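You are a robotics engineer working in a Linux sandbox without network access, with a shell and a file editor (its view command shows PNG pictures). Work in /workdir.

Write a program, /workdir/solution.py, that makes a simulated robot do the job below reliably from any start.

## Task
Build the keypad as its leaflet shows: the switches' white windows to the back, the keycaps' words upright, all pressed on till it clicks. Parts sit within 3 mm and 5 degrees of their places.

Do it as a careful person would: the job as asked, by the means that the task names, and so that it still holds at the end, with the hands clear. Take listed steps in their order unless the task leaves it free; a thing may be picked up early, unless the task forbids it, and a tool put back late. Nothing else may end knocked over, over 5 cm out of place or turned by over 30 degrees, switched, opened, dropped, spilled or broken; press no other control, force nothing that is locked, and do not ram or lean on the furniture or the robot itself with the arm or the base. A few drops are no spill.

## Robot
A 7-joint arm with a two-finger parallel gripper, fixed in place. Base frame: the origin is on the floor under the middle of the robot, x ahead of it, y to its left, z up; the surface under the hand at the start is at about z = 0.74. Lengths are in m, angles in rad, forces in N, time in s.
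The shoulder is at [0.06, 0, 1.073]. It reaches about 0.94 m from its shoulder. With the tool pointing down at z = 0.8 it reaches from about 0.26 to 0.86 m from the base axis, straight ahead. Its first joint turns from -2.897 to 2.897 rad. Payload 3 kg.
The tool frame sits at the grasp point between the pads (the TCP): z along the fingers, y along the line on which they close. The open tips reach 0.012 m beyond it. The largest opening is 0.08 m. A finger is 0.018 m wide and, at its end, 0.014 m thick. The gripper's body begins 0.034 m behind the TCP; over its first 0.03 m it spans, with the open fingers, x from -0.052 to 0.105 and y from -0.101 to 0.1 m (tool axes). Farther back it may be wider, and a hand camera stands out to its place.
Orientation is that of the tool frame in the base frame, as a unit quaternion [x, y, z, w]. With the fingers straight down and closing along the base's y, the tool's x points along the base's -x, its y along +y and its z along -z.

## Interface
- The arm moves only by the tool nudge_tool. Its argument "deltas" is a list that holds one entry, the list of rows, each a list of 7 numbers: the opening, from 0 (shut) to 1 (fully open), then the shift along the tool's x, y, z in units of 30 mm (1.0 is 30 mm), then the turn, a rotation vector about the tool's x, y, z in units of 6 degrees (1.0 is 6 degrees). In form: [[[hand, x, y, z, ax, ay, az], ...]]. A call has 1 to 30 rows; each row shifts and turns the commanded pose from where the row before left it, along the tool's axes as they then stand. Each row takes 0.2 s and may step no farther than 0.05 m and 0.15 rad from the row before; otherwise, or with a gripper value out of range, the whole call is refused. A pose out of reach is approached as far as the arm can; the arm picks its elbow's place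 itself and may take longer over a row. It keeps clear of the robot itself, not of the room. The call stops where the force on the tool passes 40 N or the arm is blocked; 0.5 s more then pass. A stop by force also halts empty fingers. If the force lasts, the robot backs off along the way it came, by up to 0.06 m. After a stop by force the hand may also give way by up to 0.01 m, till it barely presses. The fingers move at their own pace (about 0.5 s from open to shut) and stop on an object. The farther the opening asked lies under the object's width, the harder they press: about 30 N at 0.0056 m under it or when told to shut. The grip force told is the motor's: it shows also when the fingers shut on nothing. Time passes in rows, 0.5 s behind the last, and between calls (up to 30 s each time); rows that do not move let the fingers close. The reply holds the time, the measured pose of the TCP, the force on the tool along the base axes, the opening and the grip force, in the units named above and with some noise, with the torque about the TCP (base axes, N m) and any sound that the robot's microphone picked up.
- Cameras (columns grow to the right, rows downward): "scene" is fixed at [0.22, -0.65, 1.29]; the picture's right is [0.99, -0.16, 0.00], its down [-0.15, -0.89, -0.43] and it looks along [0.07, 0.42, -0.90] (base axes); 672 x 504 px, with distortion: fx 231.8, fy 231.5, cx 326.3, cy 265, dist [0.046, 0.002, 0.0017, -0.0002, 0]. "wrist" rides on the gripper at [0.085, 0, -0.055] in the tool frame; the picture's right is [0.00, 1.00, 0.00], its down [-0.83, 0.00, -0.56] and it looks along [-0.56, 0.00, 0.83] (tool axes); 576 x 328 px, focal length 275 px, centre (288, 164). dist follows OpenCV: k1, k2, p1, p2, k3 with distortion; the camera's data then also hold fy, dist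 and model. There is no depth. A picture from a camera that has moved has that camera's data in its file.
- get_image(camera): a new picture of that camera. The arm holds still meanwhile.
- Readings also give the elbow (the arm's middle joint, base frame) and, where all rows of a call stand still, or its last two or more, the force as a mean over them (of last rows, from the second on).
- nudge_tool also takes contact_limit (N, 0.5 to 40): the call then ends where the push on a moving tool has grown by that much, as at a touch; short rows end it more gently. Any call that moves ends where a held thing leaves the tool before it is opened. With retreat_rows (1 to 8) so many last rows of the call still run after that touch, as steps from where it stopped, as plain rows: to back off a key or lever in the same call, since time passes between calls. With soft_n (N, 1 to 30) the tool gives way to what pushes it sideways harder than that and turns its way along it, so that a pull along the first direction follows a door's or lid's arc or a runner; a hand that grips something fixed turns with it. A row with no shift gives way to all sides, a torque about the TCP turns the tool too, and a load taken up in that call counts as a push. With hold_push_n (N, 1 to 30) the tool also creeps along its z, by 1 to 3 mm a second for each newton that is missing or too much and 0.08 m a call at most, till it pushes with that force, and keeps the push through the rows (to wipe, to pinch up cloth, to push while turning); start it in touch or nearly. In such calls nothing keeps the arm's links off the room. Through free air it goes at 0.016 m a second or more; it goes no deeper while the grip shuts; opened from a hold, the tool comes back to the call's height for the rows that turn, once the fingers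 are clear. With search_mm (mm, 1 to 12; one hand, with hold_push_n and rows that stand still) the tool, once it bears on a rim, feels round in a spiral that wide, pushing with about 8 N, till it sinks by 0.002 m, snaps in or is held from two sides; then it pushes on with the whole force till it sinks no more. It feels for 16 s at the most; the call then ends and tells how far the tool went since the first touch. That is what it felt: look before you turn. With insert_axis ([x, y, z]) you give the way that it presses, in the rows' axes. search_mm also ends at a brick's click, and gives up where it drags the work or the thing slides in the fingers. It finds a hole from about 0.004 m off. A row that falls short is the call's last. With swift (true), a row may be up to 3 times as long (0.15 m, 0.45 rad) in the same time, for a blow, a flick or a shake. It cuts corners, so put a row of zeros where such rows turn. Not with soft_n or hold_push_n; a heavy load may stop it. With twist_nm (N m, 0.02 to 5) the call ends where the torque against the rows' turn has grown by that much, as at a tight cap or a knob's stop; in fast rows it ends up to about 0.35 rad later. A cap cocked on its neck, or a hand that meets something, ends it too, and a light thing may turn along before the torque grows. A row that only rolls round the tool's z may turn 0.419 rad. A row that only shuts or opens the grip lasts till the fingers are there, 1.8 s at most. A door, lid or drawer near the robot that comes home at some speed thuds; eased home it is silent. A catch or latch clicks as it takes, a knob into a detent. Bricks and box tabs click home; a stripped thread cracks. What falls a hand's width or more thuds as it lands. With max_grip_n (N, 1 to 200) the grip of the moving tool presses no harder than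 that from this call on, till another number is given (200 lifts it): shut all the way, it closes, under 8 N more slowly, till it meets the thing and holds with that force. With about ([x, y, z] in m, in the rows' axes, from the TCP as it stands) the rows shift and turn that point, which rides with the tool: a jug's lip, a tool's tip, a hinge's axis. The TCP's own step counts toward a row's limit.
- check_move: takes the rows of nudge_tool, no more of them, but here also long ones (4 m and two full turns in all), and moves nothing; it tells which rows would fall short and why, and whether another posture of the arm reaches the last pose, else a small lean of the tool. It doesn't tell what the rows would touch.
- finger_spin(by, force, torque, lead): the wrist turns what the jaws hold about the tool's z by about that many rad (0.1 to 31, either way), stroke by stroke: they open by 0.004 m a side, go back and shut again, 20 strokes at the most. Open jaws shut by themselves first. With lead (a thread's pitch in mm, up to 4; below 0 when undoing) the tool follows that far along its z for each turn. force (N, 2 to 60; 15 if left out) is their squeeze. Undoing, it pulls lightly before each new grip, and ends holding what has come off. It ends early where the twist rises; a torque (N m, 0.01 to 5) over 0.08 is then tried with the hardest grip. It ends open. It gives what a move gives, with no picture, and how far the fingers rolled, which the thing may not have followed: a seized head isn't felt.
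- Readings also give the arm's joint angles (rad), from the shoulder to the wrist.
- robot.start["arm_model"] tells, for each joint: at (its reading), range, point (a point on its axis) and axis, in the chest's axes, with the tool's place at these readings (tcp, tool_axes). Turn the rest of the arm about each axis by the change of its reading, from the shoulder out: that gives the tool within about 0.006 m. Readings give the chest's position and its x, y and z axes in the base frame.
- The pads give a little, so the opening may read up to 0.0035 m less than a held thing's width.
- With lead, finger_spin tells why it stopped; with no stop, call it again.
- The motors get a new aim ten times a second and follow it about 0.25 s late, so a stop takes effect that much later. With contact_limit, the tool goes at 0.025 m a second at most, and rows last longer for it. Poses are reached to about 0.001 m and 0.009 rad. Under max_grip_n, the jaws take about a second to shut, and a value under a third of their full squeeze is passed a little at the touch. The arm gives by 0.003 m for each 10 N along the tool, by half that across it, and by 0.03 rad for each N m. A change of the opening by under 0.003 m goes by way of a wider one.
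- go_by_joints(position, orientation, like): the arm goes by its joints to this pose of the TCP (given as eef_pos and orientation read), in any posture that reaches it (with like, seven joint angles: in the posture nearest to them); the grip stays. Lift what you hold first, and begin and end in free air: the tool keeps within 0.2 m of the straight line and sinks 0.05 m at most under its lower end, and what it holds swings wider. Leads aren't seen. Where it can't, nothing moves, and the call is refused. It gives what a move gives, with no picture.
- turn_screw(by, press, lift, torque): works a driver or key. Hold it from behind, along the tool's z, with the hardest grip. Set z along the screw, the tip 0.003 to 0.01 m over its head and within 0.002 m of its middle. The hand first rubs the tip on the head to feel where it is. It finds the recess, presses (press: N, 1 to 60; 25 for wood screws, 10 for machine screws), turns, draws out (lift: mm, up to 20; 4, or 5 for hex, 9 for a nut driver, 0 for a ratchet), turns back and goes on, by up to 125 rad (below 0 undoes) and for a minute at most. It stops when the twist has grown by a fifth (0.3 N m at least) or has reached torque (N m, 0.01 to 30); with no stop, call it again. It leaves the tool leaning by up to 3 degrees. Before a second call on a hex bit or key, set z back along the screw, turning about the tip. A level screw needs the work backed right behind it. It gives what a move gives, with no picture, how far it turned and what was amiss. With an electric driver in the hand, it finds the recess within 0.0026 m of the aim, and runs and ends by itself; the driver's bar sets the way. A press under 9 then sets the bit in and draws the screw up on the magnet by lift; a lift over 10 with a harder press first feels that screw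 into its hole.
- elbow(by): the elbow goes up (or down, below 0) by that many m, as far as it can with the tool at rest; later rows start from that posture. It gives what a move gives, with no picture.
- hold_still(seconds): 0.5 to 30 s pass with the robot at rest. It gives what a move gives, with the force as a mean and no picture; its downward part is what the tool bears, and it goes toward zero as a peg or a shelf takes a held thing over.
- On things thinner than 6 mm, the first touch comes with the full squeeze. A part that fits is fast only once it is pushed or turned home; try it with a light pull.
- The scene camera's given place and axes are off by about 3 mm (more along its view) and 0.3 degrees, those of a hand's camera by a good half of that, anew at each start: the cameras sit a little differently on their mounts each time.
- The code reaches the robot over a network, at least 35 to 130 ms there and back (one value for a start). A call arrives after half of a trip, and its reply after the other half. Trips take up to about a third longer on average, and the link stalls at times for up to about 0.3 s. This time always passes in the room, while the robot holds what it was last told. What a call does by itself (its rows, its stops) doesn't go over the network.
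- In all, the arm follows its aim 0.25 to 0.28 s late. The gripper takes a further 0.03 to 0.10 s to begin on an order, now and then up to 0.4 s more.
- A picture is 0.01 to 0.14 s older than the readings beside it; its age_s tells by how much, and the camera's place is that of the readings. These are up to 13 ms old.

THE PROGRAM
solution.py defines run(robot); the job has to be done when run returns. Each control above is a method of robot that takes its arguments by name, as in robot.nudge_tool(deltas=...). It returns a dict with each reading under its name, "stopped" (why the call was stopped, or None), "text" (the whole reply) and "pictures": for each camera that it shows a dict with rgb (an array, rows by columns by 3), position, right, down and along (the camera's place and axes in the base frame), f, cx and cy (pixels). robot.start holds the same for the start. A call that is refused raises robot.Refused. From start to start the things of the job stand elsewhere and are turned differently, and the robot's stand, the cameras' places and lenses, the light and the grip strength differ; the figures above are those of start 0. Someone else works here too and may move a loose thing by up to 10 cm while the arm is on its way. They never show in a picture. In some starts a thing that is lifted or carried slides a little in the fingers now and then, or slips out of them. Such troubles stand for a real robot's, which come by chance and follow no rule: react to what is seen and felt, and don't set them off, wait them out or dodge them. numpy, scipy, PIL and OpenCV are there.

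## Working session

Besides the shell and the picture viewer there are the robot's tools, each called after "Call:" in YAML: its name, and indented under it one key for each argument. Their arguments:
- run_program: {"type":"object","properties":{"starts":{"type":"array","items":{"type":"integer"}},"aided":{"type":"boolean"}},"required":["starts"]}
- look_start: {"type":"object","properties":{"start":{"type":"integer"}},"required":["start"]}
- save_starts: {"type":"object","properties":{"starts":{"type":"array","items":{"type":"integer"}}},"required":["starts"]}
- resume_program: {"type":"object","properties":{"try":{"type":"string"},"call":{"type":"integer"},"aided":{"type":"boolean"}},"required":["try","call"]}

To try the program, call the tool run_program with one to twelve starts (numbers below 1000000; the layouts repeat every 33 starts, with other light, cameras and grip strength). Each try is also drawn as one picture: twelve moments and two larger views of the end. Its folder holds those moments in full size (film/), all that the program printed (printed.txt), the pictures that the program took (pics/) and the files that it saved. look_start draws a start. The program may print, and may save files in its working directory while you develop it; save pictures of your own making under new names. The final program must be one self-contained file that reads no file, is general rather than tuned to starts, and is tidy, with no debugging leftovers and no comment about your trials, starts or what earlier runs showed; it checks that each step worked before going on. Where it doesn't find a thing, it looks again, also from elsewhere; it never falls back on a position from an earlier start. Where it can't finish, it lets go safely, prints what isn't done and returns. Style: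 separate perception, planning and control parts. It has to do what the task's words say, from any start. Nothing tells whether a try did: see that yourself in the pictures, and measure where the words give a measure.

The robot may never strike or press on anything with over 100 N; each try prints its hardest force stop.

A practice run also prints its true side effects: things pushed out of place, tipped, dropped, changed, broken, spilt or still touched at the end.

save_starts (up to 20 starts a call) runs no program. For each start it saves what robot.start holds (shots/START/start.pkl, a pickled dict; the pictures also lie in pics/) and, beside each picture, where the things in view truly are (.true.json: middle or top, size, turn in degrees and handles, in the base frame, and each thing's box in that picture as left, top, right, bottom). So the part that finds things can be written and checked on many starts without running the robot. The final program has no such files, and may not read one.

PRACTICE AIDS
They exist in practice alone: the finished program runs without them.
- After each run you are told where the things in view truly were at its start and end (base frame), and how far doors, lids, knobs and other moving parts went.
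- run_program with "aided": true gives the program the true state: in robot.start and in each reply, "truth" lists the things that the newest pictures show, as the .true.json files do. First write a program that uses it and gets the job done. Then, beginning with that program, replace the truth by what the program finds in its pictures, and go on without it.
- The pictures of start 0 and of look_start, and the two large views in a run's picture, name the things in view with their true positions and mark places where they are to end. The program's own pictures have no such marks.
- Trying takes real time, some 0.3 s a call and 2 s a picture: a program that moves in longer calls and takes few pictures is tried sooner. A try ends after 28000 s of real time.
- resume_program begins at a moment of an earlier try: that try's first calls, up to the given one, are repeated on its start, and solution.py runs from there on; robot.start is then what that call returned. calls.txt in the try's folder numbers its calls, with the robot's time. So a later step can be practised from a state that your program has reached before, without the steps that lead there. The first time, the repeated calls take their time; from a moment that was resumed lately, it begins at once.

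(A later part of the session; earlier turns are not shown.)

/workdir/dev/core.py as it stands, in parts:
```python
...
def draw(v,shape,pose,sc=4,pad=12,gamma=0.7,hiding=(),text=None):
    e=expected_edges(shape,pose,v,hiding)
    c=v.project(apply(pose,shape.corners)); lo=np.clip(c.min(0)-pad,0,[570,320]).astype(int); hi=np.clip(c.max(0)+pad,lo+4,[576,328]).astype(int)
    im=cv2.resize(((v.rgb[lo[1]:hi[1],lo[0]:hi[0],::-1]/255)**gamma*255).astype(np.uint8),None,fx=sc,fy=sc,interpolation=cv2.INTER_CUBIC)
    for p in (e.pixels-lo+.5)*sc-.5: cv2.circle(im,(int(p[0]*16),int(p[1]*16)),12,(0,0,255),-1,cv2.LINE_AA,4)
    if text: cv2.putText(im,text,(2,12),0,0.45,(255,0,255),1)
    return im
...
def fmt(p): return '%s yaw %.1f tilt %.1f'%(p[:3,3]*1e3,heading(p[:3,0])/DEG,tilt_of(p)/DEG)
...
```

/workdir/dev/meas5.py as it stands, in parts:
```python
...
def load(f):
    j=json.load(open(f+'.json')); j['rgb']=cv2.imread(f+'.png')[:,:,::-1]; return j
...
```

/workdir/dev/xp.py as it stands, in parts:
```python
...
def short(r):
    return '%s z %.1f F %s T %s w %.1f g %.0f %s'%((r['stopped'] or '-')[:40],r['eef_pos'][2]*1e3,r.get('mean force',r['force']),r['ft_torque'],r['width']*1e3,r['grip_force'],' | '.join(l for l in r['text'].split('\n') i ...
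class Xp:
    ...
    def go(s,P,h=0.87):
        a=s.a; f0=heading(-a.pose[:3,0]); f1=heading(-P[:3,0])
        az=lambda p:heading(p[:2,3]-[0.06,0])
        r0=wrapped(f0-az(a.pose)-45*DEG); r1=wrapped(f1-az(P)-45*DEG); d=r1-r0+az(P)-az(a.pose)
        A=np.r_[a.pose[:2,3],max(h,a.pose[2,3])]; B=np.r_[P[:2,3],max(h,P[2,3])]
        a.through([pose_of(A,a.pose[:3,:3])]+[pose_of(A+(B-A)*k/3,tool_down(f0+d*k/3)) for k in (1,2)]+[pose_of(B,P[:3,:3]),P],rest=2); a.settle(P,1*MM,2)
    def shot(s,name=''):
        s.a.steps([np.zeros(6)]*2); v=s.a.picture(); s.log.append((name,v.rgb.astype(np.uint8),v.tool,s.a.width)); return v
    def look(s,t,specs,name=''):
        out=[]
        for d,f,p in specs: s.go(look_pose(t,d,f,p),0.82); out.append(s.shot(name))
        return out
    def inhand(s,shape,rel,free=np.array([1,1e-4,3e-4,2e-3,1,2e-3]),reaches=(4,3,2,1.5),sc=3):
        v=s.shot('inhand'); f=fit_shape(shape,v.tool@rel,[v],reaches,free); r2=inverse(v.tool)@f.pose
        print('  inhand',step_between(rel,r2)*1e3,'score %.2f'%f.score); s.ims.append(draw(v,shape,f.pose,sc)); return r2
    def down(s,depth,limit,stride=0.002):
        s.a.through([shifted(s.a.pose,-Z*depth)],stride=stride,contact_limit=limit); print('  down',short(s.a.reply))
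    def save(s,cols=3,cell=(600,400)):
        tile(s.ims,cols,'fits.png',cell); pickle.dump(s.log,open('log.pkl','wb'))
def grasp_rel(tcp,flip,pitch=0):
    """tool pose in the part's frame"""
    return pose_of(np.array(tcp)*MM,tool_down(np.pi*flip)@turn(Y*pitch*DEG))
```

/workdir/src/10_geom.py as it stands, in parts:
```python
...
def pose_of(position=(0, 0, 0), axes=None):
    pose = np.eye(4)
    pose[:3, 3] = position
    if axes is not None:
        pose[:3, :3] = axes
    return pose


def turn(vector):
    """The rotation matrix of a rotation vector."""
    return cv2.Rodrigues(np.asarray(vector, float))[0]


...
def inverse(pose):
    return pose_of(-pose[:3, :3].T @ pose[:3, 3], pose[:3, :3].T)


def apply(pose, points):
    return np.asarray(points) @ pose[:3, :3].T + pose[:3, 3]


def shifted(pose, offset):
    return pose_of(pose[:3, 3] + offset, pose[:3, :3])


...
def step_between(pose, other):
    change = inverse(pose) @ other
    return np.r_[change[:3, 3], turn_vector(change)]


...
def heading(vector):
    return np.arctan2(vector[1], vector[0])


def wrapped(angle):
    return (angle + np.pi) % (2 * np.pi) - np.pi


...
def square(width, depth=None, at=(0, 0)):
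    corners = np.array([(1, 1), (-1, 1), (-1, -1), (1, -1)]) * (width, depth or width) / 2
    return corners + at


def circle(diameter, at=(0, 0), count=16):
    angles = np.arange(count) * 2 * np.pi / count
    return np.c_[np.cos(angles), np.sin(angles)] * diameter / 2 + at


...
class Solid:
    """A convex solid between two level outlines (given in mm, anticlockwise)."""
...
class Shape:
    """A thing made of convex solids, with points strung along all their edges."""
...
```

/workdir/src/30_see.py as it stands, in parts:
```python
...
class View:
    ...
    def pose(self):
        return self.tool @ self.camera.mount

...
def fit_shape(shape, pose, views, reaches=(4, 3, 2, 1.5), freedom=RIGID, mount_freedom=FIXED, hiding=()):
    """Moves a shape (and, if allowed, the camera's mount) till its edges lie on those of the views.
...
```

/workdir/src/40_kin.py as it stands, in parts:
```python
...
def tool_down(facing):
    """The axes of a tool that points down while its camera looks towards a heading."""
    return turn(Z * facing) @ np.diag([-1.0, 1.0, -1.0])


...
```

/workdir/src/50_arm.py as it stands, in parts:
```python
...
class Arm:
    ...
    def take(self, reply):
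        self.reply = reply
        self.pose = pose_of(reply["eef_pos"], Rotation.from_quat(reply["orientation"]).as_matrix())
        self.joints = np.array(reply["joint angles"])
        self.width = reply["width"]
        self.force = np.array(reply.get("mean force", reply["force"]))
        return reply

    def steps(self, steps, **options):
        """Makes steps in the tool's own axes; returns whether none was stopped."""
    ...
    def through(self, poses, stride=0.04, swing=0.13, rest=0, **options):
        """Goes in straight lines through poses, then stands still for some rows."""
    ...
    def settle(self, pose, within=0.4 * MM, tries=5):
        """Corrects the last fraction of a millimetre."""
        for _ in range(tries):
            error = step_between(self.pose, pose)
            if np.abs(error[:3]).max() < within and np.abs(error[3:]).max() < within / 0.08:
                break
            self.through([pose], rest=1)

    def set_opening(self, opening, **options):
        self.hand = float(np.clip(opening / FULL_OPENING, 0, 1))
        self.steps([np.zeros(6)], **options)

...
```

```bash
cd /workdir && tail -3 runs/012_start23/calls.txt; cat > solution.py <<'EOF'
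import sys
sys.path.insert(0,'/workdir/dev')
from xp import *
def run(robot):
    x=Xp(robot); a=x.a
    B,a.camera.mount=pickle.load(open('/workdir/runs/012_start23/state.pkl','rb'))
    a.steps([np.zeros(6)]*2)
    K=B@pose_of((0,0,14.6*MM))
    vs=x.look(B[:3,3],[(.18,90,56),(.18,0,56),(.18,-90,56)]); f=fit_shape(PLATE,K,vs,(4,3,2,1.5)); print('plate',step_between(K,f.pose)*1e3); K=K@pose_of(np.r_[step_between(K,f.pose)[:2],0])
    sw=[((0.688,0.163,0.749),-104),((0.459,0.205,0.749),67),((0.395,-0.124,0.749),30),((0.548,0.037,0.755),-133),((0.643,0.182,0.749),64),((0.775,0.101,0.749),-163)]
    for (p,yaw),key,off,tip in zip(sw,KEYS,[(0,0),(0,0),(0.8,0),(0,0.8),(1.5,0),(0,0)],[-0.3,-0.3,-0.3,-0.3,-0.3,2]):
        P=pose_of(p,turn(Z*yaw*DEG)); flip=int(abs(wrapped((yaw-50)*DEG))>np.pi/2); fc=yaw+180*flip
        vs=x.look(P[:3,3],[(.15,20,60),(.15,fc,60)]); f=fit_shape(SWITCH,P,vs,(4,3,2,1.5),LEVEL); P=f.pose; print(key,fmt(P),'%.2f'%f.score,off,tip)
        G=P@grasp_rel((0,0,12.3+tip),flip); a.set_opening(0.026); x.go(shifted(G,Z*0.015),0.8); a.through([G],stride=0.005,rest=1); a.settle(G)
        a.set_opening(0,max_grip_n=20); print('  shut',step_between(G,a.pose)[:3]*1e3,short(a.reply))
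        rel=inverse(a.pose)@P; rel=x.inhand(SWITCH,rel,RIGID)
        a.through([shifted(a.pose,Z*0.03)],stride=0.01)
        T=K@pose_of(np.r_[KEYS[key],0.95]*MM); H=T@pose_of(np.r_[off,9.5]*MM)
        x.go(H@inverse(rel),0.83); rel=x.inhand(SWITCH,rel,RIGID); a.settle(H@inverse(rel),0.3*MM); print('  hover',step_between(T,a.pose@rel)*1e3)
        x.down(0.012,3); print('  part',step_between(T,a.pose@rel)*1e3)
        for n in (5,10,20):
            a.steps([np.zeros(6)]*4,hold_push_n=n); print('  push',n,short(a.reply),step_between(T,a.pose@rel)[:3]*1e3)
            if 'heard' in a.reply['text']: break
        a.set_opening(0.020); print('  open',short(a.reply)); a.through([shifted(a.pose,Z*0.04)])
        v=x.shot(); f=fit_shape(SWITCH,T,[v],(4,3,2,1.5),np.array([3e-4,3e-4,1,1e-1,1e-1,1e-1]),hiding=[(Shape([Solid('p',square(150,58),-5,0)]),K)]); print('  placed',step_between(T,f.pose)*1e3,'%.2f'%f.score); x.ims.append(draw(v,SWITCH,f.pose,3))
    pickle.dump((B,a.camera.mount,K),open('state.pkl','wb')); x.save(6,(250,250))
EOF
```

```text
106 141.6 s nudge_tool
107 142.6 s nudge_tool
108 142.7 s get_image
```

Call:
resume_program:
  try: "012_start23"
  call: 108

```text
start 23: the program ran to its end; ended at 434 s after 236 calls; force stops 0; side effects: none; picture: runs/013_start23/film.png
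truly, at the start (base frame, m): keypad board middle [0.431, 0.068, 0.753], turned -18.0 degrees; switch plate middle [0.732, -0.1, 0.754], turned -89.0 degrees; key switch middle [0.688, 0.163, 0.749], turned -104.0 degrees; red keycap middle [0.426, -0.061, 0.745], turned 62.0 degrees; key switch middle [0.459, 0.205, 0.749], turned 67.0 degrees; green keycap middle [0.799, -0.299, 0.745], turned 15.0 degrees; key switch middle [0.395, -0.124, 0.749], turned 30.0 degrees; yellow keycap middle [0.447, -0.144, 0.745], turned -166.0 degrees; key switch middle [0.548, 0.037, 0.755], turned -133.0 degrees; blue keycap middle [0.738, -0.318, 0.745], turned -40.0 degrees; key switch middle [0.643, 0.182, 0.749], turned 64.0 degrees; white keycap middle [0.566, -0.224, 0.751], turned -179.0 degrees; key switch middle [0.62, 0.071, 0.754], turned -134.0 degrees; purple keycap middle [0.511, -0.284, 0.749], turned -91.0 degrees; key switch middle [0.775, 0.101, 0.749], turned -163.0 degrees; orange keycap middle [0.483, -0.064, 0.745], turned 129.0 degrees
truly, at the end (base frame, m): keypad board middle [0.563, -0.104, 0.769], turned -92.0 degrees; switch plate middle [0.563, -0.104, 0.764], turned -92.0 degrees; key switch middle [0.581, -0.061, 0.768], turned -92.0 degrees; red keycap middle [0.426, -0.061, 0.745], turned 62.0 degrees; key switch middle [0.58, -0.083, 0.769], turned -92.0 degrees; green keycap middle [0.799, -0.299, 0.745], turned 15.0 degrees; key switch middle [0.579, -0.106, 0.771], turned -92.0 degrees; yellow keycap middle [0.447, -0.144, 0.745], turned -166.0 degrees; key switch middle [0.549, -0.049, 0.771], turned -92.0 degrees; blue keycap middle [0.738, -0.318, 0.745], turned -40.0 degrees; key switch middle [0.546, -0.076, 0.773], turned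 -90.0 degrees; white keycap middle [0.566, -0.224, 0.751], turned -179.0 degrees; purple keycap middle [0.511, -0.284, 0.749], turned -91.0 degrees; key switch middle [0.548, -0.094, 0.771], turned -92.0 degrees; orange keycap middle [0.483, -0.064, 0.745], turned 129.0 degrees; knurled knob middle [0.72, -0.231, 0.748], turned -128.0 degrees
inhand [  3.67  -0.72   3.17 -31.8  -14.2   15.48] score 0.45
  hover [ 0.11  1.48  9.05  1.86  7.24 -6.22]
  down stopped in row 3: the force on the tool  z 784.5 F [-0.4, 0.3, 0.6] T [0.05, 0.02, 0.0] w 14.7 g 18 
  part [-0.29  1.48  4.45  1.86  7.24 -6.22]
  push 5 - z 784.0 F [-0.21, -0.74, 4.4] T [-0.02, -0.03, 0.02] w 14.7 g 18  [-0.67  1.93  3.95]
  push 10 - z 784.1 F [-1.7, -0.66, 9.03] T [-0.01, -0.04, 0.0] w 14.7 g 18  [-0.46  2.63  4.05]
  push 20 - z 782.1 F [-3.82, -1.76, 16.97] T [-0.03, -0.06, -0.06] w 14.7 g 18 heard: snap [-0.52  2.9   2.06]
  open - z 782.9 F [-0.62, -0.39, 0.26] T [0.05, 0.0, -0.04] w 19.6 g 0 
  placed [  -0.07   -1.33    1.86 -181.85 -178.97  -17.75] 0.47
green [642.7  181.72 749.27] yaw 65.0 tilt 0.0 0.80 (1.5, 0) -0.3
  shut [ 0.39 -0.4  -0.13] - z 761.4 F [0.17, -0.04, -0.1] T [0.01, -0.01, 0.0] w 14.6 g 17 
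  inhand [  4.54   0.31  -3.15  31.8  -41.59  -6.98] score 0.73
  inhand [-6.09 -0.14  4.59 -0.76 77.02 11.66] score 0.61
  hover [ 1.33  0.21  9.3  -7.11 -2.11  3.83]
  down stopped in row 3: the force on the tool  z 784.9 F [0.2, -0.3, 1.2] T [0.01, -0.01, -0.05] w 14.6 g 17 
  part [ 1.43  0.21  6.5  -7.06 -2.09  2.41]
  push 5 - z 784.5 F [-0.26, 0.16, 4.47] T [-0.04, 0.03, -0.02] w 14.6 g 18  [1.35 0.76 6.1 ]
  push 10 - z 784.3 F [-0.43, 0.37, 8.83] T [-0.04, 0.01, 0.01] w 14.6 g 18  [1.35 0.76 5.9 ]
  push 20 - z 781.9 F [-2.32, 1.26, 16.42] T [-0.03, 0.05, 0.0] w 14.6 g 17  [1.56 2.19 3.5 ]
  open - z 781.6 F [-0.49, 0.2, 0.96] T [-0.01, 0.01, -0.01] w 19.5 g 0 
  placed [  0.16   0.7   -0.6   33.79 -92.16  93.93] 0.34
yellow [774.77 100.88 747.94] yaw -162.2 tilt 0.0 0.76 (0, 0) 2
  shut [0.1  0.57 0.64] - z 761.6 F [-0.18, -0.12, -0.14] T [0.03, 0.02, -0.01] w 14.6 g 18 
  inhand [-4.57 -0.64 -2.76 -4.77 10.84 11.7 ] score 0.52
  inhand [  4.88  -0.29   3.83 -16.48 -26.39   2.7 ] score 0.42
  hover [ 1.26  0.11 10.25 -0.24  3.63 -2.08]
  down stopped in row 4: the force on the tool  z 785.2 F [-0.1, 0.3, 0.5] T [-0.03, 0.02, -0.03] w 14.6 g 18 
  part [ 1.17  0.51  5.15 -0.24  3.63 -2.08]
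  push 5 - z 784.8 F [-1.01, 0.49, 4.57] T [-0.04, 0.05, 0.01] w 14.6 g 18  [1.27 0.91 4.75]
  push 10 - z 784.4 F [-1.47, 1.1, 8.57] T [-0.04, 0.02, -0.03] w 14.6 g 18  [1.41 1.75 4.35]
  push 20 - z 781.6 F [-0.7, 2.62, 15.81] T [-0.05, 0.03, -0.02] w 15.0 g 18  [0.84 2.97 1.55]
  open - z 782.1 F [-0.16, 0.36, 0.25] T [0.01, 0.01, -0.02] w 19.6 g 0 
  placed [  -0.26   -1.59    0.7  -293.87  118.69  -37.68] 0.37
```

```bash
cd /workdir && head -42 runs/013_start23/printed.txt | cut -c1-210
```

```text
plate [-0.13 -0.23  1.18  6.61 -0.14  3.55]
white [687.81 163.02 748.95] yaw -104.3 tilt 0.0 0.80 (0, 0) -0.3
  shut [-1.12 -0.01 -0.85] - z 761.8 F [0.13, 0.12, -0.19] T [0.0, -0.01, 0.03] w 14.6 g 18 
  inhand [ -4.28  -0.01  -3.34 -16.59  29.56  18.14] score 0.70
  inhand [  3.94  -0.28   3.13  18.11 -35.52 -32.19] score 0.50
  hover [-0.01 -0.34  8.82 -0.76 -1.85  0.36]
  down stopped in row 6: the force on the tool  z 780.4 F [1.3, -1.1, -2.5] T [0.04, 0.01, 0.03] w 14.6 g 17 heard: snap, snap
  part [-0.42 -0.47 -0.18 -3.59 -1.85  1.78]
  push 5 - z 780.0 F [-1.15, -0.34, 4.58] T [-0.05, -0.02, -0.02] w 14.6 g 18  [-0.4  -0.42 -0.58]
  push 10 - z 779.9 F [-3.8, 0.15, 8.8] T [0.08, 0.05, 0.01] w 14.6 g 17  [-0.38 -0.34 -0.68]
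  push 20 - z 779.1 F [-5.16, -0.19, 18.38] T [0.01, 0.08, 0.01] w 14.6 g 18  [-0.38 -0.3  -1.48]
  open - z 779.3 F [-0.15, -0.08, 0.69] T [-0.01, 0.0, 0.01] w 19.5 g 0 heard: pop
  placed [ 0.14 -0.53  0.16 -4.71 -3.3  13.02] 0.92
purple [458.3  204.84 748.83] yaw 66.8 tilt 0.0 0.80 (0, 0) -0.3
  shut [-0.98  0.42  0.73] - z 760.1 F [0.07, 0.05, 0.05] T [-0.02, 0.04, 0.02] w 14.5 g 18 
  inhand [  3.6    0.89  -2.74  -3.55 -24.23   3.5 ] score 0.69
  inhand [ -2.4    0.05   2.2   17.01 -47.23  38.05] score 0.66
  hover [-0.1   0.02  8.74  2.63 -0.86 -1.99]
  down stopped in row 4: the force on the tool  z 783.3 F [0.1, 0.0, 2.0] T [0.02, -0.03, 0.01] w 14.5 g 18 
  part [ 0.31  0.52  4.04  2.63 -0.86 -1.99]
  push 5 - z 782.8 F [-1.29, 0.09, 4.45] T [-0.01, 0.01, 0.03] w 14.5 g 18  [0.78 1.05 3.55]
  push 10 - z 779.5 F [-2.44, -2.96, 7.64] T [-0.14, -0.02, -0.02] w 14.5 g 17  [1.16 0.37 0.24]
  push 20 - z 779.2 F [-7.86, -3.26, 18.56] T [-0.27, -0.01, -0.02] w 14.5 g 17 heard: snap [ 1.21  0.48 -0.06]
  open - z 779.8 F [0.03, 0.0, 0.21] T [0.03, -0.03, 0.0] w 19.7 g 0 heard: pop
  placed [  0.19  -0.26   0.81 -28.61  23.51   9.88] 0.91
orange [ 395.48 -123.04  747.86] yaw 30.1 tilt 0.0 0.85 (0.8, 0) -0.3
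  shut [ 0.01 -0.07 -0.34] - z 760.2 F [-0.1, -0.02, -0.07] T [-0.03, 0.03, 0.0] w 14.7 g 18 
  inhand [ -2.14   0.24   2.46  35.35  20.94 -10.41] score 0.62
  inhand [-0.57  0.13  0.47 10.27 16.34 15.59] score 0.58
  hover [ 1.26  0.02  9.1  -3.97 -3.3   2.66]
  down stopped in row 4: the force on the tool  z 783.1 F [-0.3, -0.1, 1.7] T [-0.01, 0.02, -0.01] w 14.7 g 18 
  part [ 0.96  0.22  6.2  -3.97 -3.3   2.66]
  push 5 - z 782.9 F [-0.14, -0.47, 4.55] T [-0.05, -0.06, 0.01] w 14.7 g 18  [0.69 0.05 5.99]
  push 10 - z 782.7 F [-1.63, 0.05, 9.4] T [-0.05, 0.02, -0.01] w 14.7 g 18  [0.5  0.67 5.79]
  push 20 - z 781.2 F [-3.84, 2.19, 18.15] T [-0.08, 0.09, 0.03] w 14.7 g 18  [0.51 0.96 4.29]
  open - z 781.7 F [-0.26, -0.03, 0.47] T [0.02, 0.02, -0.01] w 19.5 g 0 
  placed [ -0.2   -0.51   0.98 -44.29 -55.49  -5.45] 0.79
red [547.51  37.1  755.48] yaw -133.3 tilt 0.0 0.80 (0, 0.8) -0.3
  shut [-0.33 -0.35 -0.22] - z 767.7 F [-0.1, 0.05, 0.01] T [0.03, -0.01, -0.02] w 14.7 g 18 
  inhand [ -4.54   0.38  -3.38 -15.97  53.91  21.46] score 0.74
  inhand [  3.67  -0.72   3.17 -31.8  -14.2   15.48] score 0.45
  hover [ 0.11  1.48  9.05  1.86  7.24 -6.22]
```

View /workdir/runs/013_start23/fits.png

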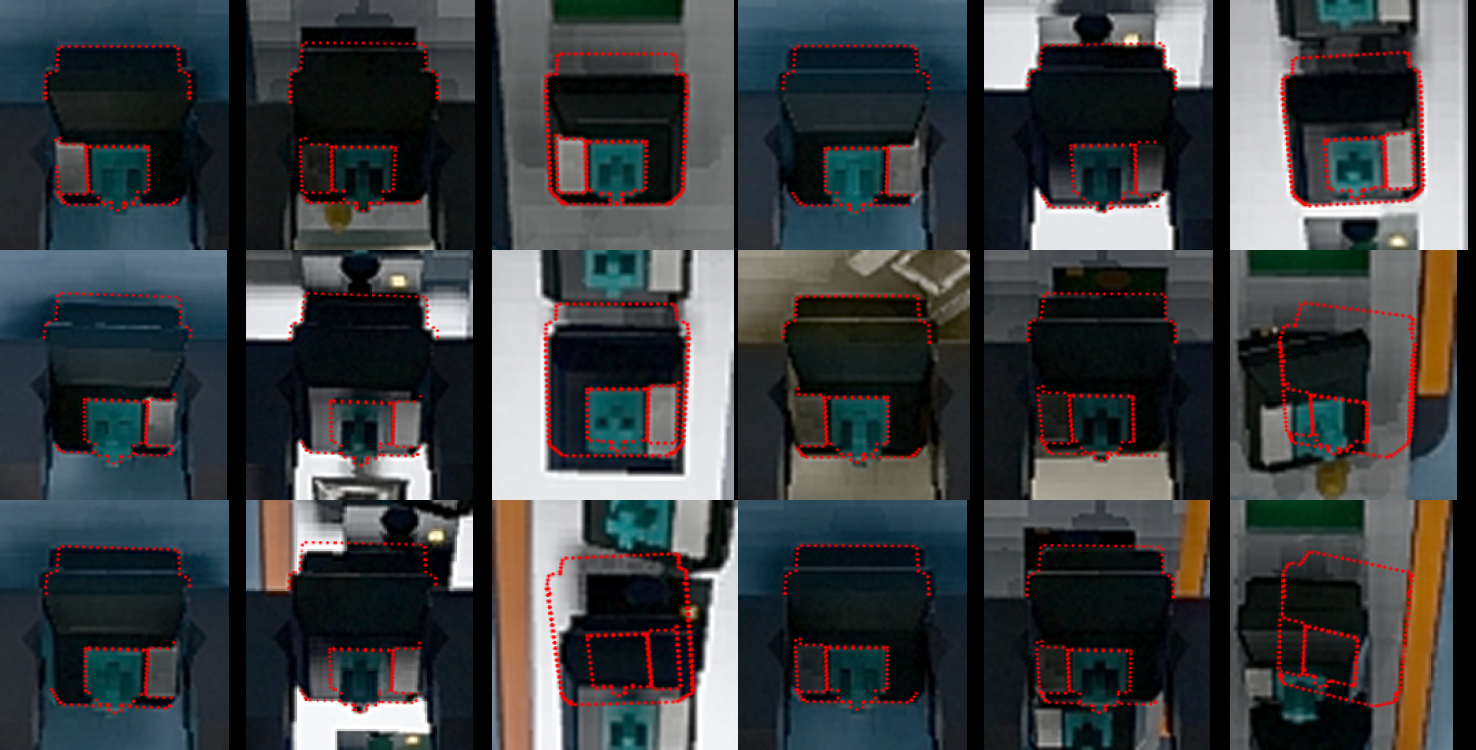

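```bash
cd /workdir && cat > solution.py <<'EOF'
import sys
sys.path.insert(0,'/workdir/dev')
from xp import *
def run(robot):
    x=Xp(robot); a=x.a; out={}
    P=pose_of((0.55,0.1,0.86),tool_down(1.0)); x.go(P); rng=np.random.default_rng(0)
    for mode,kw,n in (('plain',{},120),('soft',dict(soft_n=30),40),('limit',dict(contact_limit=20),30),('joints',None,30)):
        a.through([P],rest=2); last=np.zeros(3); L=[]
        for k in range(n):
            d=rng.uniform(-1,1,3)*[1.5e-3,1.5e-3,0]
            if kw is None: a.take(robot.go_by_joints(position=list(apply(P,d)),orientation=list(Rotation.from_matrix(P[:3,:3]).as_quat()),like=list(a.joints)))
            else: a.steps([np.r_[d-last,0,0,0]],**kw)
            a.take(robot.hold_still(seconds=0.5)) if k%2 else None
            last=d; L.append(np.r_[d*1e3,step_between(P,a.pose)*1e3,a.joints])
        L=out[mode]=np.array(L); print(mode,(L[:,3:6]-L[:,:3]).mean(0),(L[:,3:6]-L[:,:3]).std(0),L[:,6:9].std(0))
    pickle.dump(out,open('log.pkl','wb'))
EOF
```

```text
(no output)
```

Call:
run_program:
  starts: [23]

```text
start 23: the program ran to its end; ended at 296 s after 336 calls; force stops 0; side effects: none; picture: runs/014_start23/film.png
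truly, at the start (base frame, m): keypad board middle [0.431, 0.068, 0.753], turned -18.0 degrees; switch plate middle [0.732, -0.1, 0.754], turned -89.0 degrees; key switch middle [0.688, 0.163, 0.749], turned -104.0 degrees; red keycap middle [0.426, -0.061, 0.745], turned 62.0 degrees; key switch middle [0.459, 0.205, 0.749], turned 67.0 degrees; green keycap middle [0.799, -0.299, 0.745], turned 15.0 degrees; key switch middle [0.395, -0.124, 0.749], turned 30.0 degrees; yellow keycap middle [0.447, -0.144, 0.745], turned -166.0 degrees; key switch middle [0.548, 0.037, 0.755], turned -133.0 degrees; blue keycap middle [0.738, -0.318, 0.745], turned -40.0 degrees; key switch middle [0.643, 0.182, 0.749], turned 64.0 degrees; white keycap middle [0.566, -0.224, 0.751], turned -179.0 degrees; key switch middle [0.62, 0.071, 0.754], turned -134.0 degrees; purple keycap middle [0.511, -0.284, 0.749], turned -91.0 degrees; key switch middle [0.775, 0.101, 0.749], turned -163.0 degrees; orange keycap middle [0.483, -0.064, 0.745], turned 129.0 degrees
truly, at the end (base frame, m): keypad board middle [0.431, 0.068, 0.753], turned -18.0 degrees; switch plate middle [0.732, -0.1, 0.754], turned -89.0 degrees; key switch middle [0.688, 0.163, 0.749], turned -104.0 degrees; red keycap middle [0.426, -0.061, 0.745], turned 62.0 degrees; key switch middle [0.459, 0.205, 0.749], turned 67.0 degrees; green keycap middle [0.799, -0.299, 0.745], turned 15.0 degrees; key switch middle [0.395, -0.124, 0.749], turned 30.0 degrees; yellow keycap middle [0.447, -0.144, 0.745], turned -166.0 degrees; key switch middle [0.548, 0.037, 0.755], turned -133.0 degrees; blue keycap middle [0.738, -0.318, 0.745], turned -40.0 degrees; key switch middle [0.643, 0.182, 0.749], turned 64.0 degrees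; white keycap middle [0.566, -0.224, 0.751], turned -179.0 degrees; key switch middle [0.62, 0.071, 0.754], turned -134.0 degrees; purple keycap middle [0.511, -0.284, 0.749], turned -91.0 degrees; key switch middle [0.775, 0.101, 0.749], turned -163.0 degrees; orange keycap middle [0.483, -0.064, 0.745], turned 129.0 degrees
plain [-1.12  1.44  0.11] [0.53 0.56 0.52] [0. 0. 0.]
soft [-0.15 -0.65 -0.19] [0.31 0.28 0.23] [0.81 0.83 1.12]
limit [-0.01  0.24 -0.41] [0.42 0.57 0.29] [0. 0. 0.]
joints [-0.04 -0.1  -0.05] [0.27 0.3  0.16] [0. 0. 0.]
```

```bash
cd /workdir && python - <<'EOF'
import pickle,numpy as np,cv2,glob
np.set_printoptions(suppress=True,linewidth=200,precision=3)
o=pickle.load(open(sorted(glob.glob('runs/*'))[-1]+'/log.pkl','rb'))
ims=[]
for k,L in o.items():
    im=np.full((450,450,3),255,np.uint8); m=(L[:,3:5]-L[:,:2]).mean(0)
    for r in L:
        a=tuple(((r[:2]+m)*80+225).astype(int)); b=tuple((r[3:5]*80+225).astype(int)); cv2.line(im,a,b,(200,200,200)); cv2.circle(im,b,2,(0,0,255),-1)
    cv2.putText(im,k,(5,15),0,.5,(0,0,0)); ims.append(im)
cv2.imwrite('/tmp/a.png',np.hstack(ims)); print(o['plain'][:14])
EOF
```

```text
[[ 0.411 -0.691 -0.     0.553  0.12   0.3    1.755  0.959  1.147  0.007  0.236  0.185  2.402 -0.093  0.511 -0.731]
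 [-1.45   0.94   0.    -2.05   1.435  0.2    1.755  0.959  1.147  0.01   0.237  0.187  2.398 -0.093  0.513 -0.726]
 [ 0.32   0.688  0.    -0.632  1.237  0.3    1.755  0.959  1.147  0.009  0.234  0.187  2.402 -0.093  0.511 -0.73 ]
 [ 1.305  0.948 -0.    -0.77   1.207  0.2    1.755  0.959  1.147  0.009  0.234  0.187  2.402 -0.093  0.511 -0.73 ]
 [ 1.072 -1.399  0.     0.541 -0.823  0.3    1.755  0.959  1.147  0.005  0.237  0.185  2.398 -0.093  0.513 -0.733]
 [-0.973  1.09   0.    -1.738  2.661  0.6    1.755  0.959  1.147  0.01   0.236  0.187  2.402 -0.093  0.511 -0.724]
 [-0.601 -0.232 -0.    -1.659  1.303  0.6    1.755  0.959  1.147  0.01   0.237  0.187  2.398 -0.093  0.511 -0.726]
 [-1.127  0.512  0.    -1.708  2.523  0.5    1.755  0.959  1.147  0.01   0.236  0.187  2.402 -0.093  0.511 -0.724]
 [ 0.346 -0.349  0.    -0.781  0.264  0.4    1.755  0.959  1.147  0.009  0.237  0.187  2.398 -0.093  0.511 -0.73 ]
 [ 1.443  0.557  0.    -0.764  0.847  0.7    1.755  0.959  1.147  0.009  0.236  0.187  2.4   -0.093  0.511 -0.73 ]
 [ 0.565 -0.333 -0.    -0.679  0.793  0.6    1.755  0.959  1.147  0.009  0.236  0.187  2.4   -0.093  0.511 -0.728]
 [ 0.664  0.076 -0.    -0.679  0.793  0.6    1.755  0.959  1.147  0.009  0.236  0.187  2.4   -0.093  0.511 -0.728]
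 [-0.042  1.168  0.    -1.347  2.529  0.2    1.755  0.959  1.147  0.01   0.234  0.187  2.403 -0.093  0.511 -0.724]
 [-0.427  0.215 -0.    -1.413  1.501  0.3    1.755  0.959  1.147  0.01   0.236  0.187  2.4   -0.093  0.511 -0.726]]
```

View /tmp/a.png

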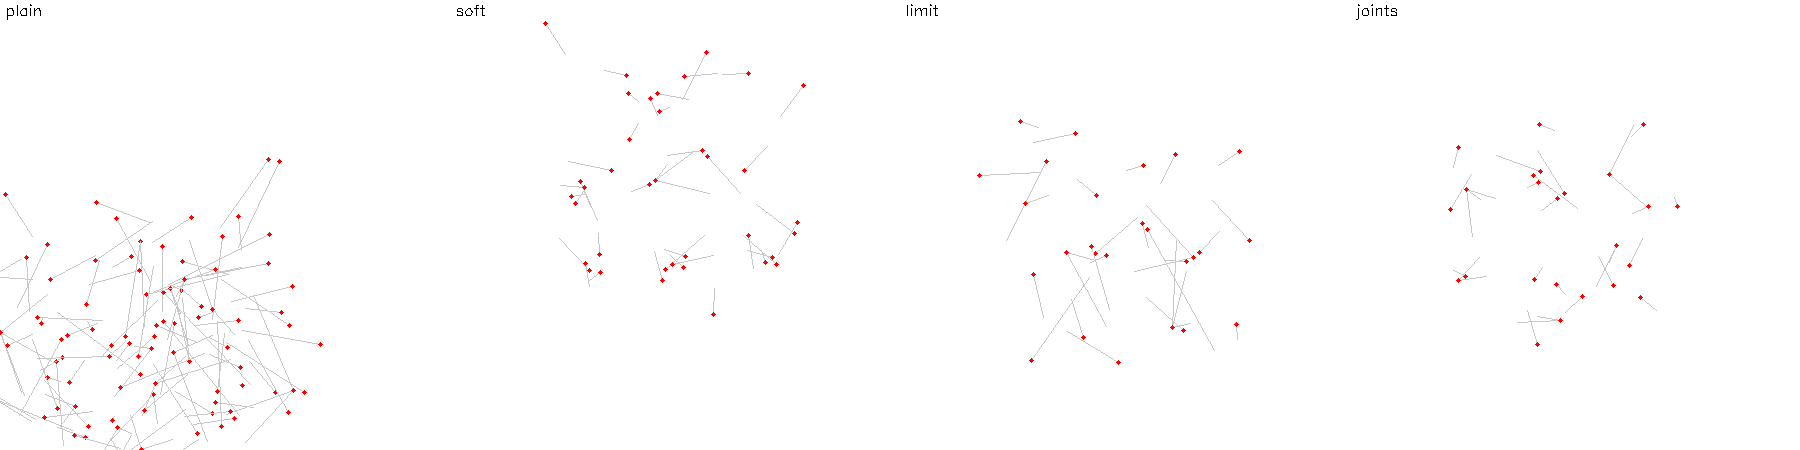

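```bash
cd /workdir && cat > solution.py <<'EOF'
import sys
sys.path.insert(0,'/workdir/dev')
from xp import *
def brief(a,T,rel):
    r=a.reply; s=step_between(T,a.pose@rel)*1e3
    return '%s F %s T %s w %.1f %s %s'%(s[:3],a.force,r['ft_torque'],a.width*1e3,'STOP' if r['stopped'] else '',[l for l in r['text'].split('\n') if 'heard' in l] or '')
def run(robot):
    x=Xp(robot); a=x.a
    B,a.camera.mount=pickle.load(open('/workdir/runs/012_start23/state.pkl','rb'))
    def creep(T,rel,top,limit,step=0.5,tag='   '):
        for k in range(40):
            a.steps([np.r_[0,0,step*MM,0,0,0],np.zeros(6),np.zeros(6)]); print(tag,brief(a,T,rel))
            if abs(a.force[2])>limit or 'heard' in a.reply['text']: break
    for name,shape,P,tip,top in (('board',BOARD,pose_of((0.43043,0.06783,0.7459),turn(Z*-17.8*DEG)),4,9.6),('plate',PLATE,pose_of((0.7312,-0.0997,0.7564),turn(Z*-88.5*DEG)),3.5,14.6)):
        yaw=heading(P[:3,0])/DEG
        vs=x.look(P[:3,3],[(.18,yaw+90,56),(.17,yaw+180,62)]); f=fit_shape(shape,P,vs,(6,4,3,2,1.5)); P=f.pose; print(name,fmt(P),f.score)
        G=P@grasp_rel((0,0,12.3-tip),1); a.set_opening(0.07); x.go(shifted(G,Z*0.012)); a.through([G],stride=0.004,rest=1); a.settle(G)
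        a.set_opening(0,max_grip_n=20)
        rel=inverse(a.pose)@P; a.through([shifted(a.pose,Z*0.06)],stride=0.01,rest=3); rel=x.inhand(shape,rel,RIGID,sc=1.5)
        T=B@pose_of((0,0,top*MM)); H=shifted(T,Z*0.016)
        x.go(H@inverse(rel),0.84); a.settle(H@inverse(rel),0.3*MM); x.down(0.013,5); print('  ',brief(a,T,rel))
        creep(T,rel,top,22,0.8)
        a.steps([np.zeros(6)]*3); print('  wait',brief(a,T,rel))
        creep(T,rel,top,12,0.8)
        for k in range(8):
            a.steps([np.r_[0,0,-1*MM,0,0,0],np.zeros(6),np.zeros(6)]); print('  up',brief(a,T,rel))
            if a.force[2]<-1.5: break
        a.through([T@inverse(rel)],stride=0.001,rest=2); print('  back',brief(a,T,rel))
        a.set_opening(0.07); print('  open',brief(a,T,rel)); a.through([shifted(a.pose,Z*0.05)])
        vs=x.look(B[:3,3],[(.18,90,56),(.18,0,56),(.18,-90,56)]); f=fit_shape(shape,T,vs,(6,4,3,2,1.5)); print('  placed',step_between(T,f.pose)*1e3,f.score); x.ims.append(draw(vs[1],shape,f.pose,2))
    x.save()
EOF
```

```text
(no output)
```

Call:
run_program:
  starts: [23]

```text
start 23: the program ran to its end; ended at 167 s after 128 calls; force stops 0; side effects: none; picture: runs/015_start23/film.png
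truly, at the start (base frame, m): keypad board middle [0.431, 0.068, 0.753], turned -18.0 degrees; switch plate middle [0.732, -0.1, 0.754], turned -89.0 degrees; key switch middle [0.688, 0.163, 0.749], turned -104.0 degrees; red keycap middle [0.426, -0.061, 0.745], turned 62.0 degrees; key switch middle [0.459, 0.205, 0.749], turned 67.0 degrees; green keycap middle [0.799, -0.299, 0.745], turned 15.0 degrees; key switch middle [0.395, -0.124, 0.749], turned 30.0 degrees; yellow keycap middle [0.447, -0.144, 0.745], turned -166.0 degrees; key switch middle [0.548, 0.037, 0.755], turned -133.0 degrees; blue keycap middle [0.738, -0.318, 0.745], turned -40.0 degrees; key switch middle [0.643, 0.182, 0.749], turned 64.0 degrees; white keycap middle [0.566, -0.224, 0.751], turned -179.0 degrees; key switch middle [0.62, 0.071, 0.754], turned -134.0 degrees; purple keycap middle [0.511, -0.284, 0.749], turned -91.0 degrees; key switch middle [0.775, 0.101, 0.749], turned -163.0 degrees; orange keycap middle [0.483, -0.064, 0.745], turned 129.0 degrees
truly, at the end (base frame, m): keypad board middle [0.56, -0.104, 0.769], turned -90.0 degrees; switch plate middle [0.56, -0.105, 0.764], turned -90.0 degrees; red keycap middle [0.426, -0.061, 0.745], turned 62.0 degrees; key switch middle [0.459, 0.205, 0.749], turned 67.0 degrees; green keycap middle [0.799, -0.299, 0.745], turned 15.0 degrees; key switch middle [0.395, -0.124, 0.749], turned 30.0 degrees; yellow keycap middle [0.447, -0.144, 0.745], turned -166.0 degrees; blue keycap middle [0.738, -0.318, 0.745], turned -40.0 degrees; white keycap middle [0.566, -0.224, 0.751], turned -179.0 degrees; purple keycap middle [0.511, -0.284, 0.749], turned -91.0 degrees; orange keycap middle [0.483, -0.064, 0.745], turned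 129.0 degrees; knurled knob middle [0.72, -0.231, 0.748], turned -128.0 degrees; knurled knob middle [0.562, -0.302, 0.754], turned -147.0 degrees; keypad base middle [0.56, -0.105, 0.756], turned -90.0 degrees; plate rest middle [0.688, -0.102, 0.747], turned -89.0 degrees; switch rack middle [0.609, 0.065, 0.746], turned -86.0 degrees
 0.41 -2.88] F [-5.08 -0.79 15.75] T [0.1, 0.0, 0.07] w 57.0  
  up [-0.19  0.41 -2.88] F [-3.39  1.48 13.33] T [-0.12, 0.01, -0.1] w 57.0  
  up [-0.12  0.41 -2.78] F [-2.39  1.19 10.63] T [0.03, 0.17, -0.13] w 57.0  
  up [-0.12  0.41 -2.78] F [-1.66  0.71  8.56] T [-0.05, 0.19, -0.13] w 57.0  
  up [-0.12  0.41 -2.78] F [-1.77  1.08  8.05] T [0.09, -0.14, -0.15] w 57.0  
  back [-0.25 -0.13 -2.68] F [ 0.06 -0.15  0.41] T [0.01, 0.0, -0.03] w 57.0  
  open [-0.25 -0.13 -2.68] F [0.04 0.08 0.52] T [0.0, -0.02, -0.02] w 70.2  
  placed [-0.22  0.15  0.23  1.77 -0.62  2.8 ] 0.7399460942274673
plate [731.18 -99.79 756.35] yaw -88.5 tilt 0.3 0.8556761657989845
  inhand [  0.1   -0.05   0.05 -16.49   1.64   0.81] score 0.64
  down - z 777.9 F [0.1, -0.3, 0.2] T [-0.01, 0.03, 0.0] w 57.1 g 19 
   [-0.26 -0.44  3.55] F [ 0.1 -0.3  0.2] T [-0.01, 0.03, 0.0] w 57.1  
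    [-0.16  0.06  2.75] F [-0.2  -2.59  0.1 ] T [-0.06, 0.01, -0.02] w 57.1  
    [-0.27  0.05  1.55] F [ 0.08 -0.81 -0.33] T [-0.01, -0.01, -0.01] w 57.1  
    [-0.17 -0.05  0.15] F [-0.71 -0.61 -0.68] T [0.04, -0.05, 0.0] w 57.1  ['heard: snap']
  wait [-0.17 -0.05  0.15] F [-1.31 -0.77 -1.11] T [0.0, 0.01, -0.02] w 57.1  
    [-0.17 -0.05  0.15] F [-2.7   0.14 -2.36] T [0.01, -0.05, -0.03] w 57.1  
    [-0.17 -0.05  0.15] F [-1.65 -0.19  2.01] T [0.0, -0.02, 0.02] w 57.1  
    [-0.17 -0.05  0.05] F [-3.13 -1.76  5.51] T [0.01, 0.05, 0.02] w 57.1  
    [-0.17 -0.05  0.05] F [-1.91  0.15  4.76] T [0.0, 0.02, -0.03] w 57.1  
    [-0.17 -0.05  0.05] F [-1.83 -0.12  5.22] T [0.01, 0.06, -0.01] w 57.1  
    [-0.17  0.02 -0.05] F [-6.1   1.79 10.28] T [0.01, 0.15, -0.06] w 57.1  
    [-0.17  0.02 -0.05] F [-6.05  1.57 10.1 ] T [0.02, 0.15, -0.03] w 57.1  
    [-0.16  0.03 -0.05] F [-5.94  0.04 12.63] T [0.01, 0.21, 0.0] w 57.1  
  up [-0.16  0.03 -0.05] F [-6.02 -1.16 12.49] T [0.03, 0.21, 0.0] w 57.1  
  up [-0.16  0.03 -0.05] F [-3.81  0.49  9.95] T [0.01, 0.19, -0.03] w 57.1  
  up [-0.16  0.03 -0.05] F [-4.03 -1.88  7.25] T [0.03, 0.18, -0.02] w 57.1  
  up [-0.16  0.03 -0.05] F [-2.01 -2.44  2.78] T [-0.05, 0.15, -0.03] w 57.1  
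  up [-0.16  0.03 -0.05] F [-2.03 -2.19  2.86] T [0.01, 0.14, 0.01] w 57.1  
  up [-0.16  0.03 -0.05] F [ 0.53 -0.46 -2.29] T [0.0, 0.14, -0.02] w 57.1  
  back [-0.17 -0.03  0.15] F [-0.67  2.69 -2.01] T [-0.04, 0.16, -0.08] w 57.1  
  open [1.15 0.23 0.95] F [-0.16  1.23 -0.55] T [0.02, -0.01, 0.01] w 70.2  
  placed [-0.1  -0.18  0.15  7.84 -0.9   0.81] 0.8329236162188979
```

```bash
cd /workdir && head -30 $(ls -d runs/* | tail -1)/printed.txt | cut -c1-150
```

```text
board [430.32  68.11 745.85] yaw -17.8 tilt 1.3 0.7579903960708354
  inhand [ 0.2  -0.14 -0.18  3.64  4.96  2.2 ] score 0.74
  down - z 772.8 F [0.7, -0.7, -0.5] T [-0.01, -0.01, -0.04] w 57.0 g 18 
   [-0.31 -0.33  2.22] F [ 0.7 -0.7 -0.5] T [-0.01, -0.01, -0.04] w 57.0  
    [-0.41 -0.23  1.22] F [ 0.54 -0.29 -0.44] T [-0.01, -0.03, 0.01] w 57.0  
    [-0.31 -0.23  1.22] F [ 0.28 -0.04 -0.24] T [-0.02, -0.02, 0.02] w 57.0  
    [-0.11 -0.43  0.22] F [ 0.16 -0.16 -0.6 ] T [-0.01, 0.01, 0.01] w 57.0  
    [-0.11 -0.2  -0.18] F [0.09 0.14 1.56] T [-0.09, -0.06, 0.0] w 57.0  
    [-0.11 -0.2  -0.18] F [-0.89 -0.24  5.49] T [0.08, -0.08, -0.03] w 57.0  
    [-0.11 -0.1  -0.18] F [-1.2   0.11  5.12] T [0.09, -0.1, -0.01] w 57.0  
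    [-0.11 -0.1  -0.18] F [-2.18  0.54  8.12] T [0.03, -0.1, -0.07] w 57.0  
    [-0.11 -0.1  -0.28] F [-2.05  0.71  7.72] T [-0.01, 0.06, -0.05] w 57.0  
    [-0.11 -0.1  -0.28] F [-2.82  0.66 10.29] T [-0.03, 0.08, -0.01] w 57.0  
    [ 0.01  0.01 -1.68] F [-3.23  0.61 12.98] T [-0.03, 0.06, -0.06] w 57.0  
    [ 0.01  0.08 -1.88] F [-4.42 -0.76 12.81] T [-0.02, 0.06, -0.03] w 57.0  
    [-0.19  0.11 -2.58] F [-3.24  0.37 12.88] T [0.04, 0.06, -0.03] w 57.0  
    [-0.2   0.2  -2.68] F [-6.95  2.06 16.32] T [-0.03, 0.0, -0.1] w 57.0  
    [-0.19  0.21 -2.68] F [-4.85 -0.73 15.55] T [0.0, 0.02, -0.02] w 57.0  
    [-0.19  0.21 -2.68] F [-6.6  -0.58 18.43] T [-0.02, 0.06, -0.01] w 57.0  
    [-0.19  0.31 -2.78] F [-7.2  -0.15 20.43] T [0.01, 0.08, -0.02] w 57.0  
    [-0.19  0.31 -2.78] F [-7.97 -0.21 22.96] T [0.02, 0.1, -0.04] w 57.0  
  wait [-0.19  0.31 -2.78] F [-8.13  0.03 22.96] T [-0.03, 0.1, -0.02] w 57.0  
    [-0.19  0.31 -2.78] F [-9.03 -0.14 25.53] T [0.01, 0.06, -0.04] w 57.0  
  up [-0.19  0.31 -2.78] F [-8.48 -0.12 23.15] T [-0.04, 0.06, 0.04] w 57.0  
  up [-0.19  0.41 -2.78] F [-7.22 -0.32 21.03] T [-0.04, -0.04, -0.02] w 57.0  
  up [-0.19  0.41 -2.88] F [-5.19  1.58 18.25] T [-0.09, -0.03, -0.17] w 57.0  
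  up [-0.19  0.41 -2.88] F [-5.08 -0.79 15.75] T [0.1, 0.0, 0.07] w 57.0  
  up [-0.19  0.41 -2.88] F [-3.39  1.48 13.33] T [-0.12, 0.01, -0.1] w 57.0  
  up [-0.12  0.41 -2.78] F [-2.39  1.19 10.63] T [0.03, 0.17, -0.13] w 57.0  
  up [-0.12  0.41 -2.78] F [-1.66  0.71  8.56] T [-0.05, 0.19, -0.13] w 57.0  
```

```bash
cd /workdir && cat >> dev/xp.py <<'EOF'
def brief(a,T,rel):
    r=a.reply; s=step_between(T,a.pose@rel)*1e3
    return '%s F %s w %.1f %s %s'%(s[:3],np.round(T[:3,:3].T@a.force,1),a.width*1e3,'STOP' if r['stopped'] else '',' '.join(l for l in r['text'].split('\n') if 'heard' in l))
HELD=np.array([1,1e-3,1e-5,1e-3,1e-3,1e-3])
EOF
cat > solution.py <<'EOF'
import sys
sys.path.insert(0,'/workdir/dev')
from xp import *
def run(robot):
    x=Xp(robot); a=x.a
    B,a.camera.mount=pickle.load(open('/workdir/runs/012_start23/state.pkl','rb'))
    a.steps([np.zeros(6)]*2)
    K=B@pose_of((0,0,14.6*MM))
    sw=[((0.688,0.163,0.749),-104),((0.459,0.205,0.749),67),((0.548,0.037,0.755),-133)]
    for n,((p,yaw),key,tip) in enumerate(zip(sw,KEYS,[0.3,0.3,0.3])):
        vs=x.look(B[:3,3],[(.18,90,56),(.18,0,56)]); f=fit_shape(PLATE,K,vs,(4,3,2,1.5),np.array([1,1,1e-6,1e-6,1e-6,1])); print('plate',step_between(K,f.pose)*1e3); K=f.pose
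        P=pose_of(np.add(p,[0,0,0.00025]),turn(Z*yaw*DEG)); flip=int(abs(wrapped((yaw-50)*DEG))>np.pi/2); fc=yaw+180*flip
        vs=x.look(P[:3,3],[(.15,fc-80 if wrapped((fc-50)*DEG)>0 else fc+80,60),(.15,fc,60)]); f=fit_shape(SWITCH,P,vs,(4,3,2,1.5),np.array([1,1,1e-6,1e-6,1e-6,1])); P=f.pose; print(key,fmt(P),'%.2f'%f.score,tip)
        G=P@grasp_rel((0,0,12.3+tip),flip); a.set_opening(0.026); x.go(shifted(G,Z*0.015),0.8); a.through([G],stride=0.005,rest=1); a.settle(G)
        a.set_opening(0,max_grip_n=20); print('  shut',step_between(G,a.pose)[:3]*1e3,short(a.reply))
        rel=inverse(a.pose)@P; rel[1,3]=0; rel[:3,:3]=G[:3,:3].T@P[:3,:3]; rel=x.inhand(SWITCH,rel,HELD)
        a.through([shifted(a.pose,Z*0.03)],stride=0.01)
        T=K@pose_of(np.r_[KEYS[key],0.95]*MM); H=T@pose_of(np.r_[0,0,9.5]*MM)
        x.go(H@inverse(rel),0.83); x.inhand(SWITCH,rel,HELD)
        H=T@pose_of(np.r_[0,0,5.6]*MM); a.through([H@inverse(rel)],stride=0.002,rest=1); a.settle(H@inverse(rel),0.25*MM,10); print('  hover',brief(a,T,rel))
        for k in range(22):
            e=step_between(a.pose,T@inverse(rel))[:2]
            a.steps([np.r_[e*0.5,0.6*MM,0,0,0],np.zeros(6),np.zeros(6)]); print('   ',brief(a,T,rel))
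            if a.force[2]>(25,6,6)[n] or ('heard' in a.reply['text'] and n>0): break
        if n==2:
            for k in range(6):
                a.steps([np.r_[0,0,-0.7*MM,0,0,0],np.zeros(6),np.zeros(6)]); print('   up',brief(a,T,rel))
                if a.force[2]<-3: break
        a.set_opening(0.020); print('  open',brief(a,T,rel)); a.through([shifted(a.pose,Z*0.04)]); print('  left',brief(a,T,rel))
    pickle.dump((B,a.camera.mount,K),open('state.pkl','wb')); x.save(6,(250,250))
EOF
tail -1 runs/015_start23/calls.txt
```

```text
128 167.1 s get_image
```

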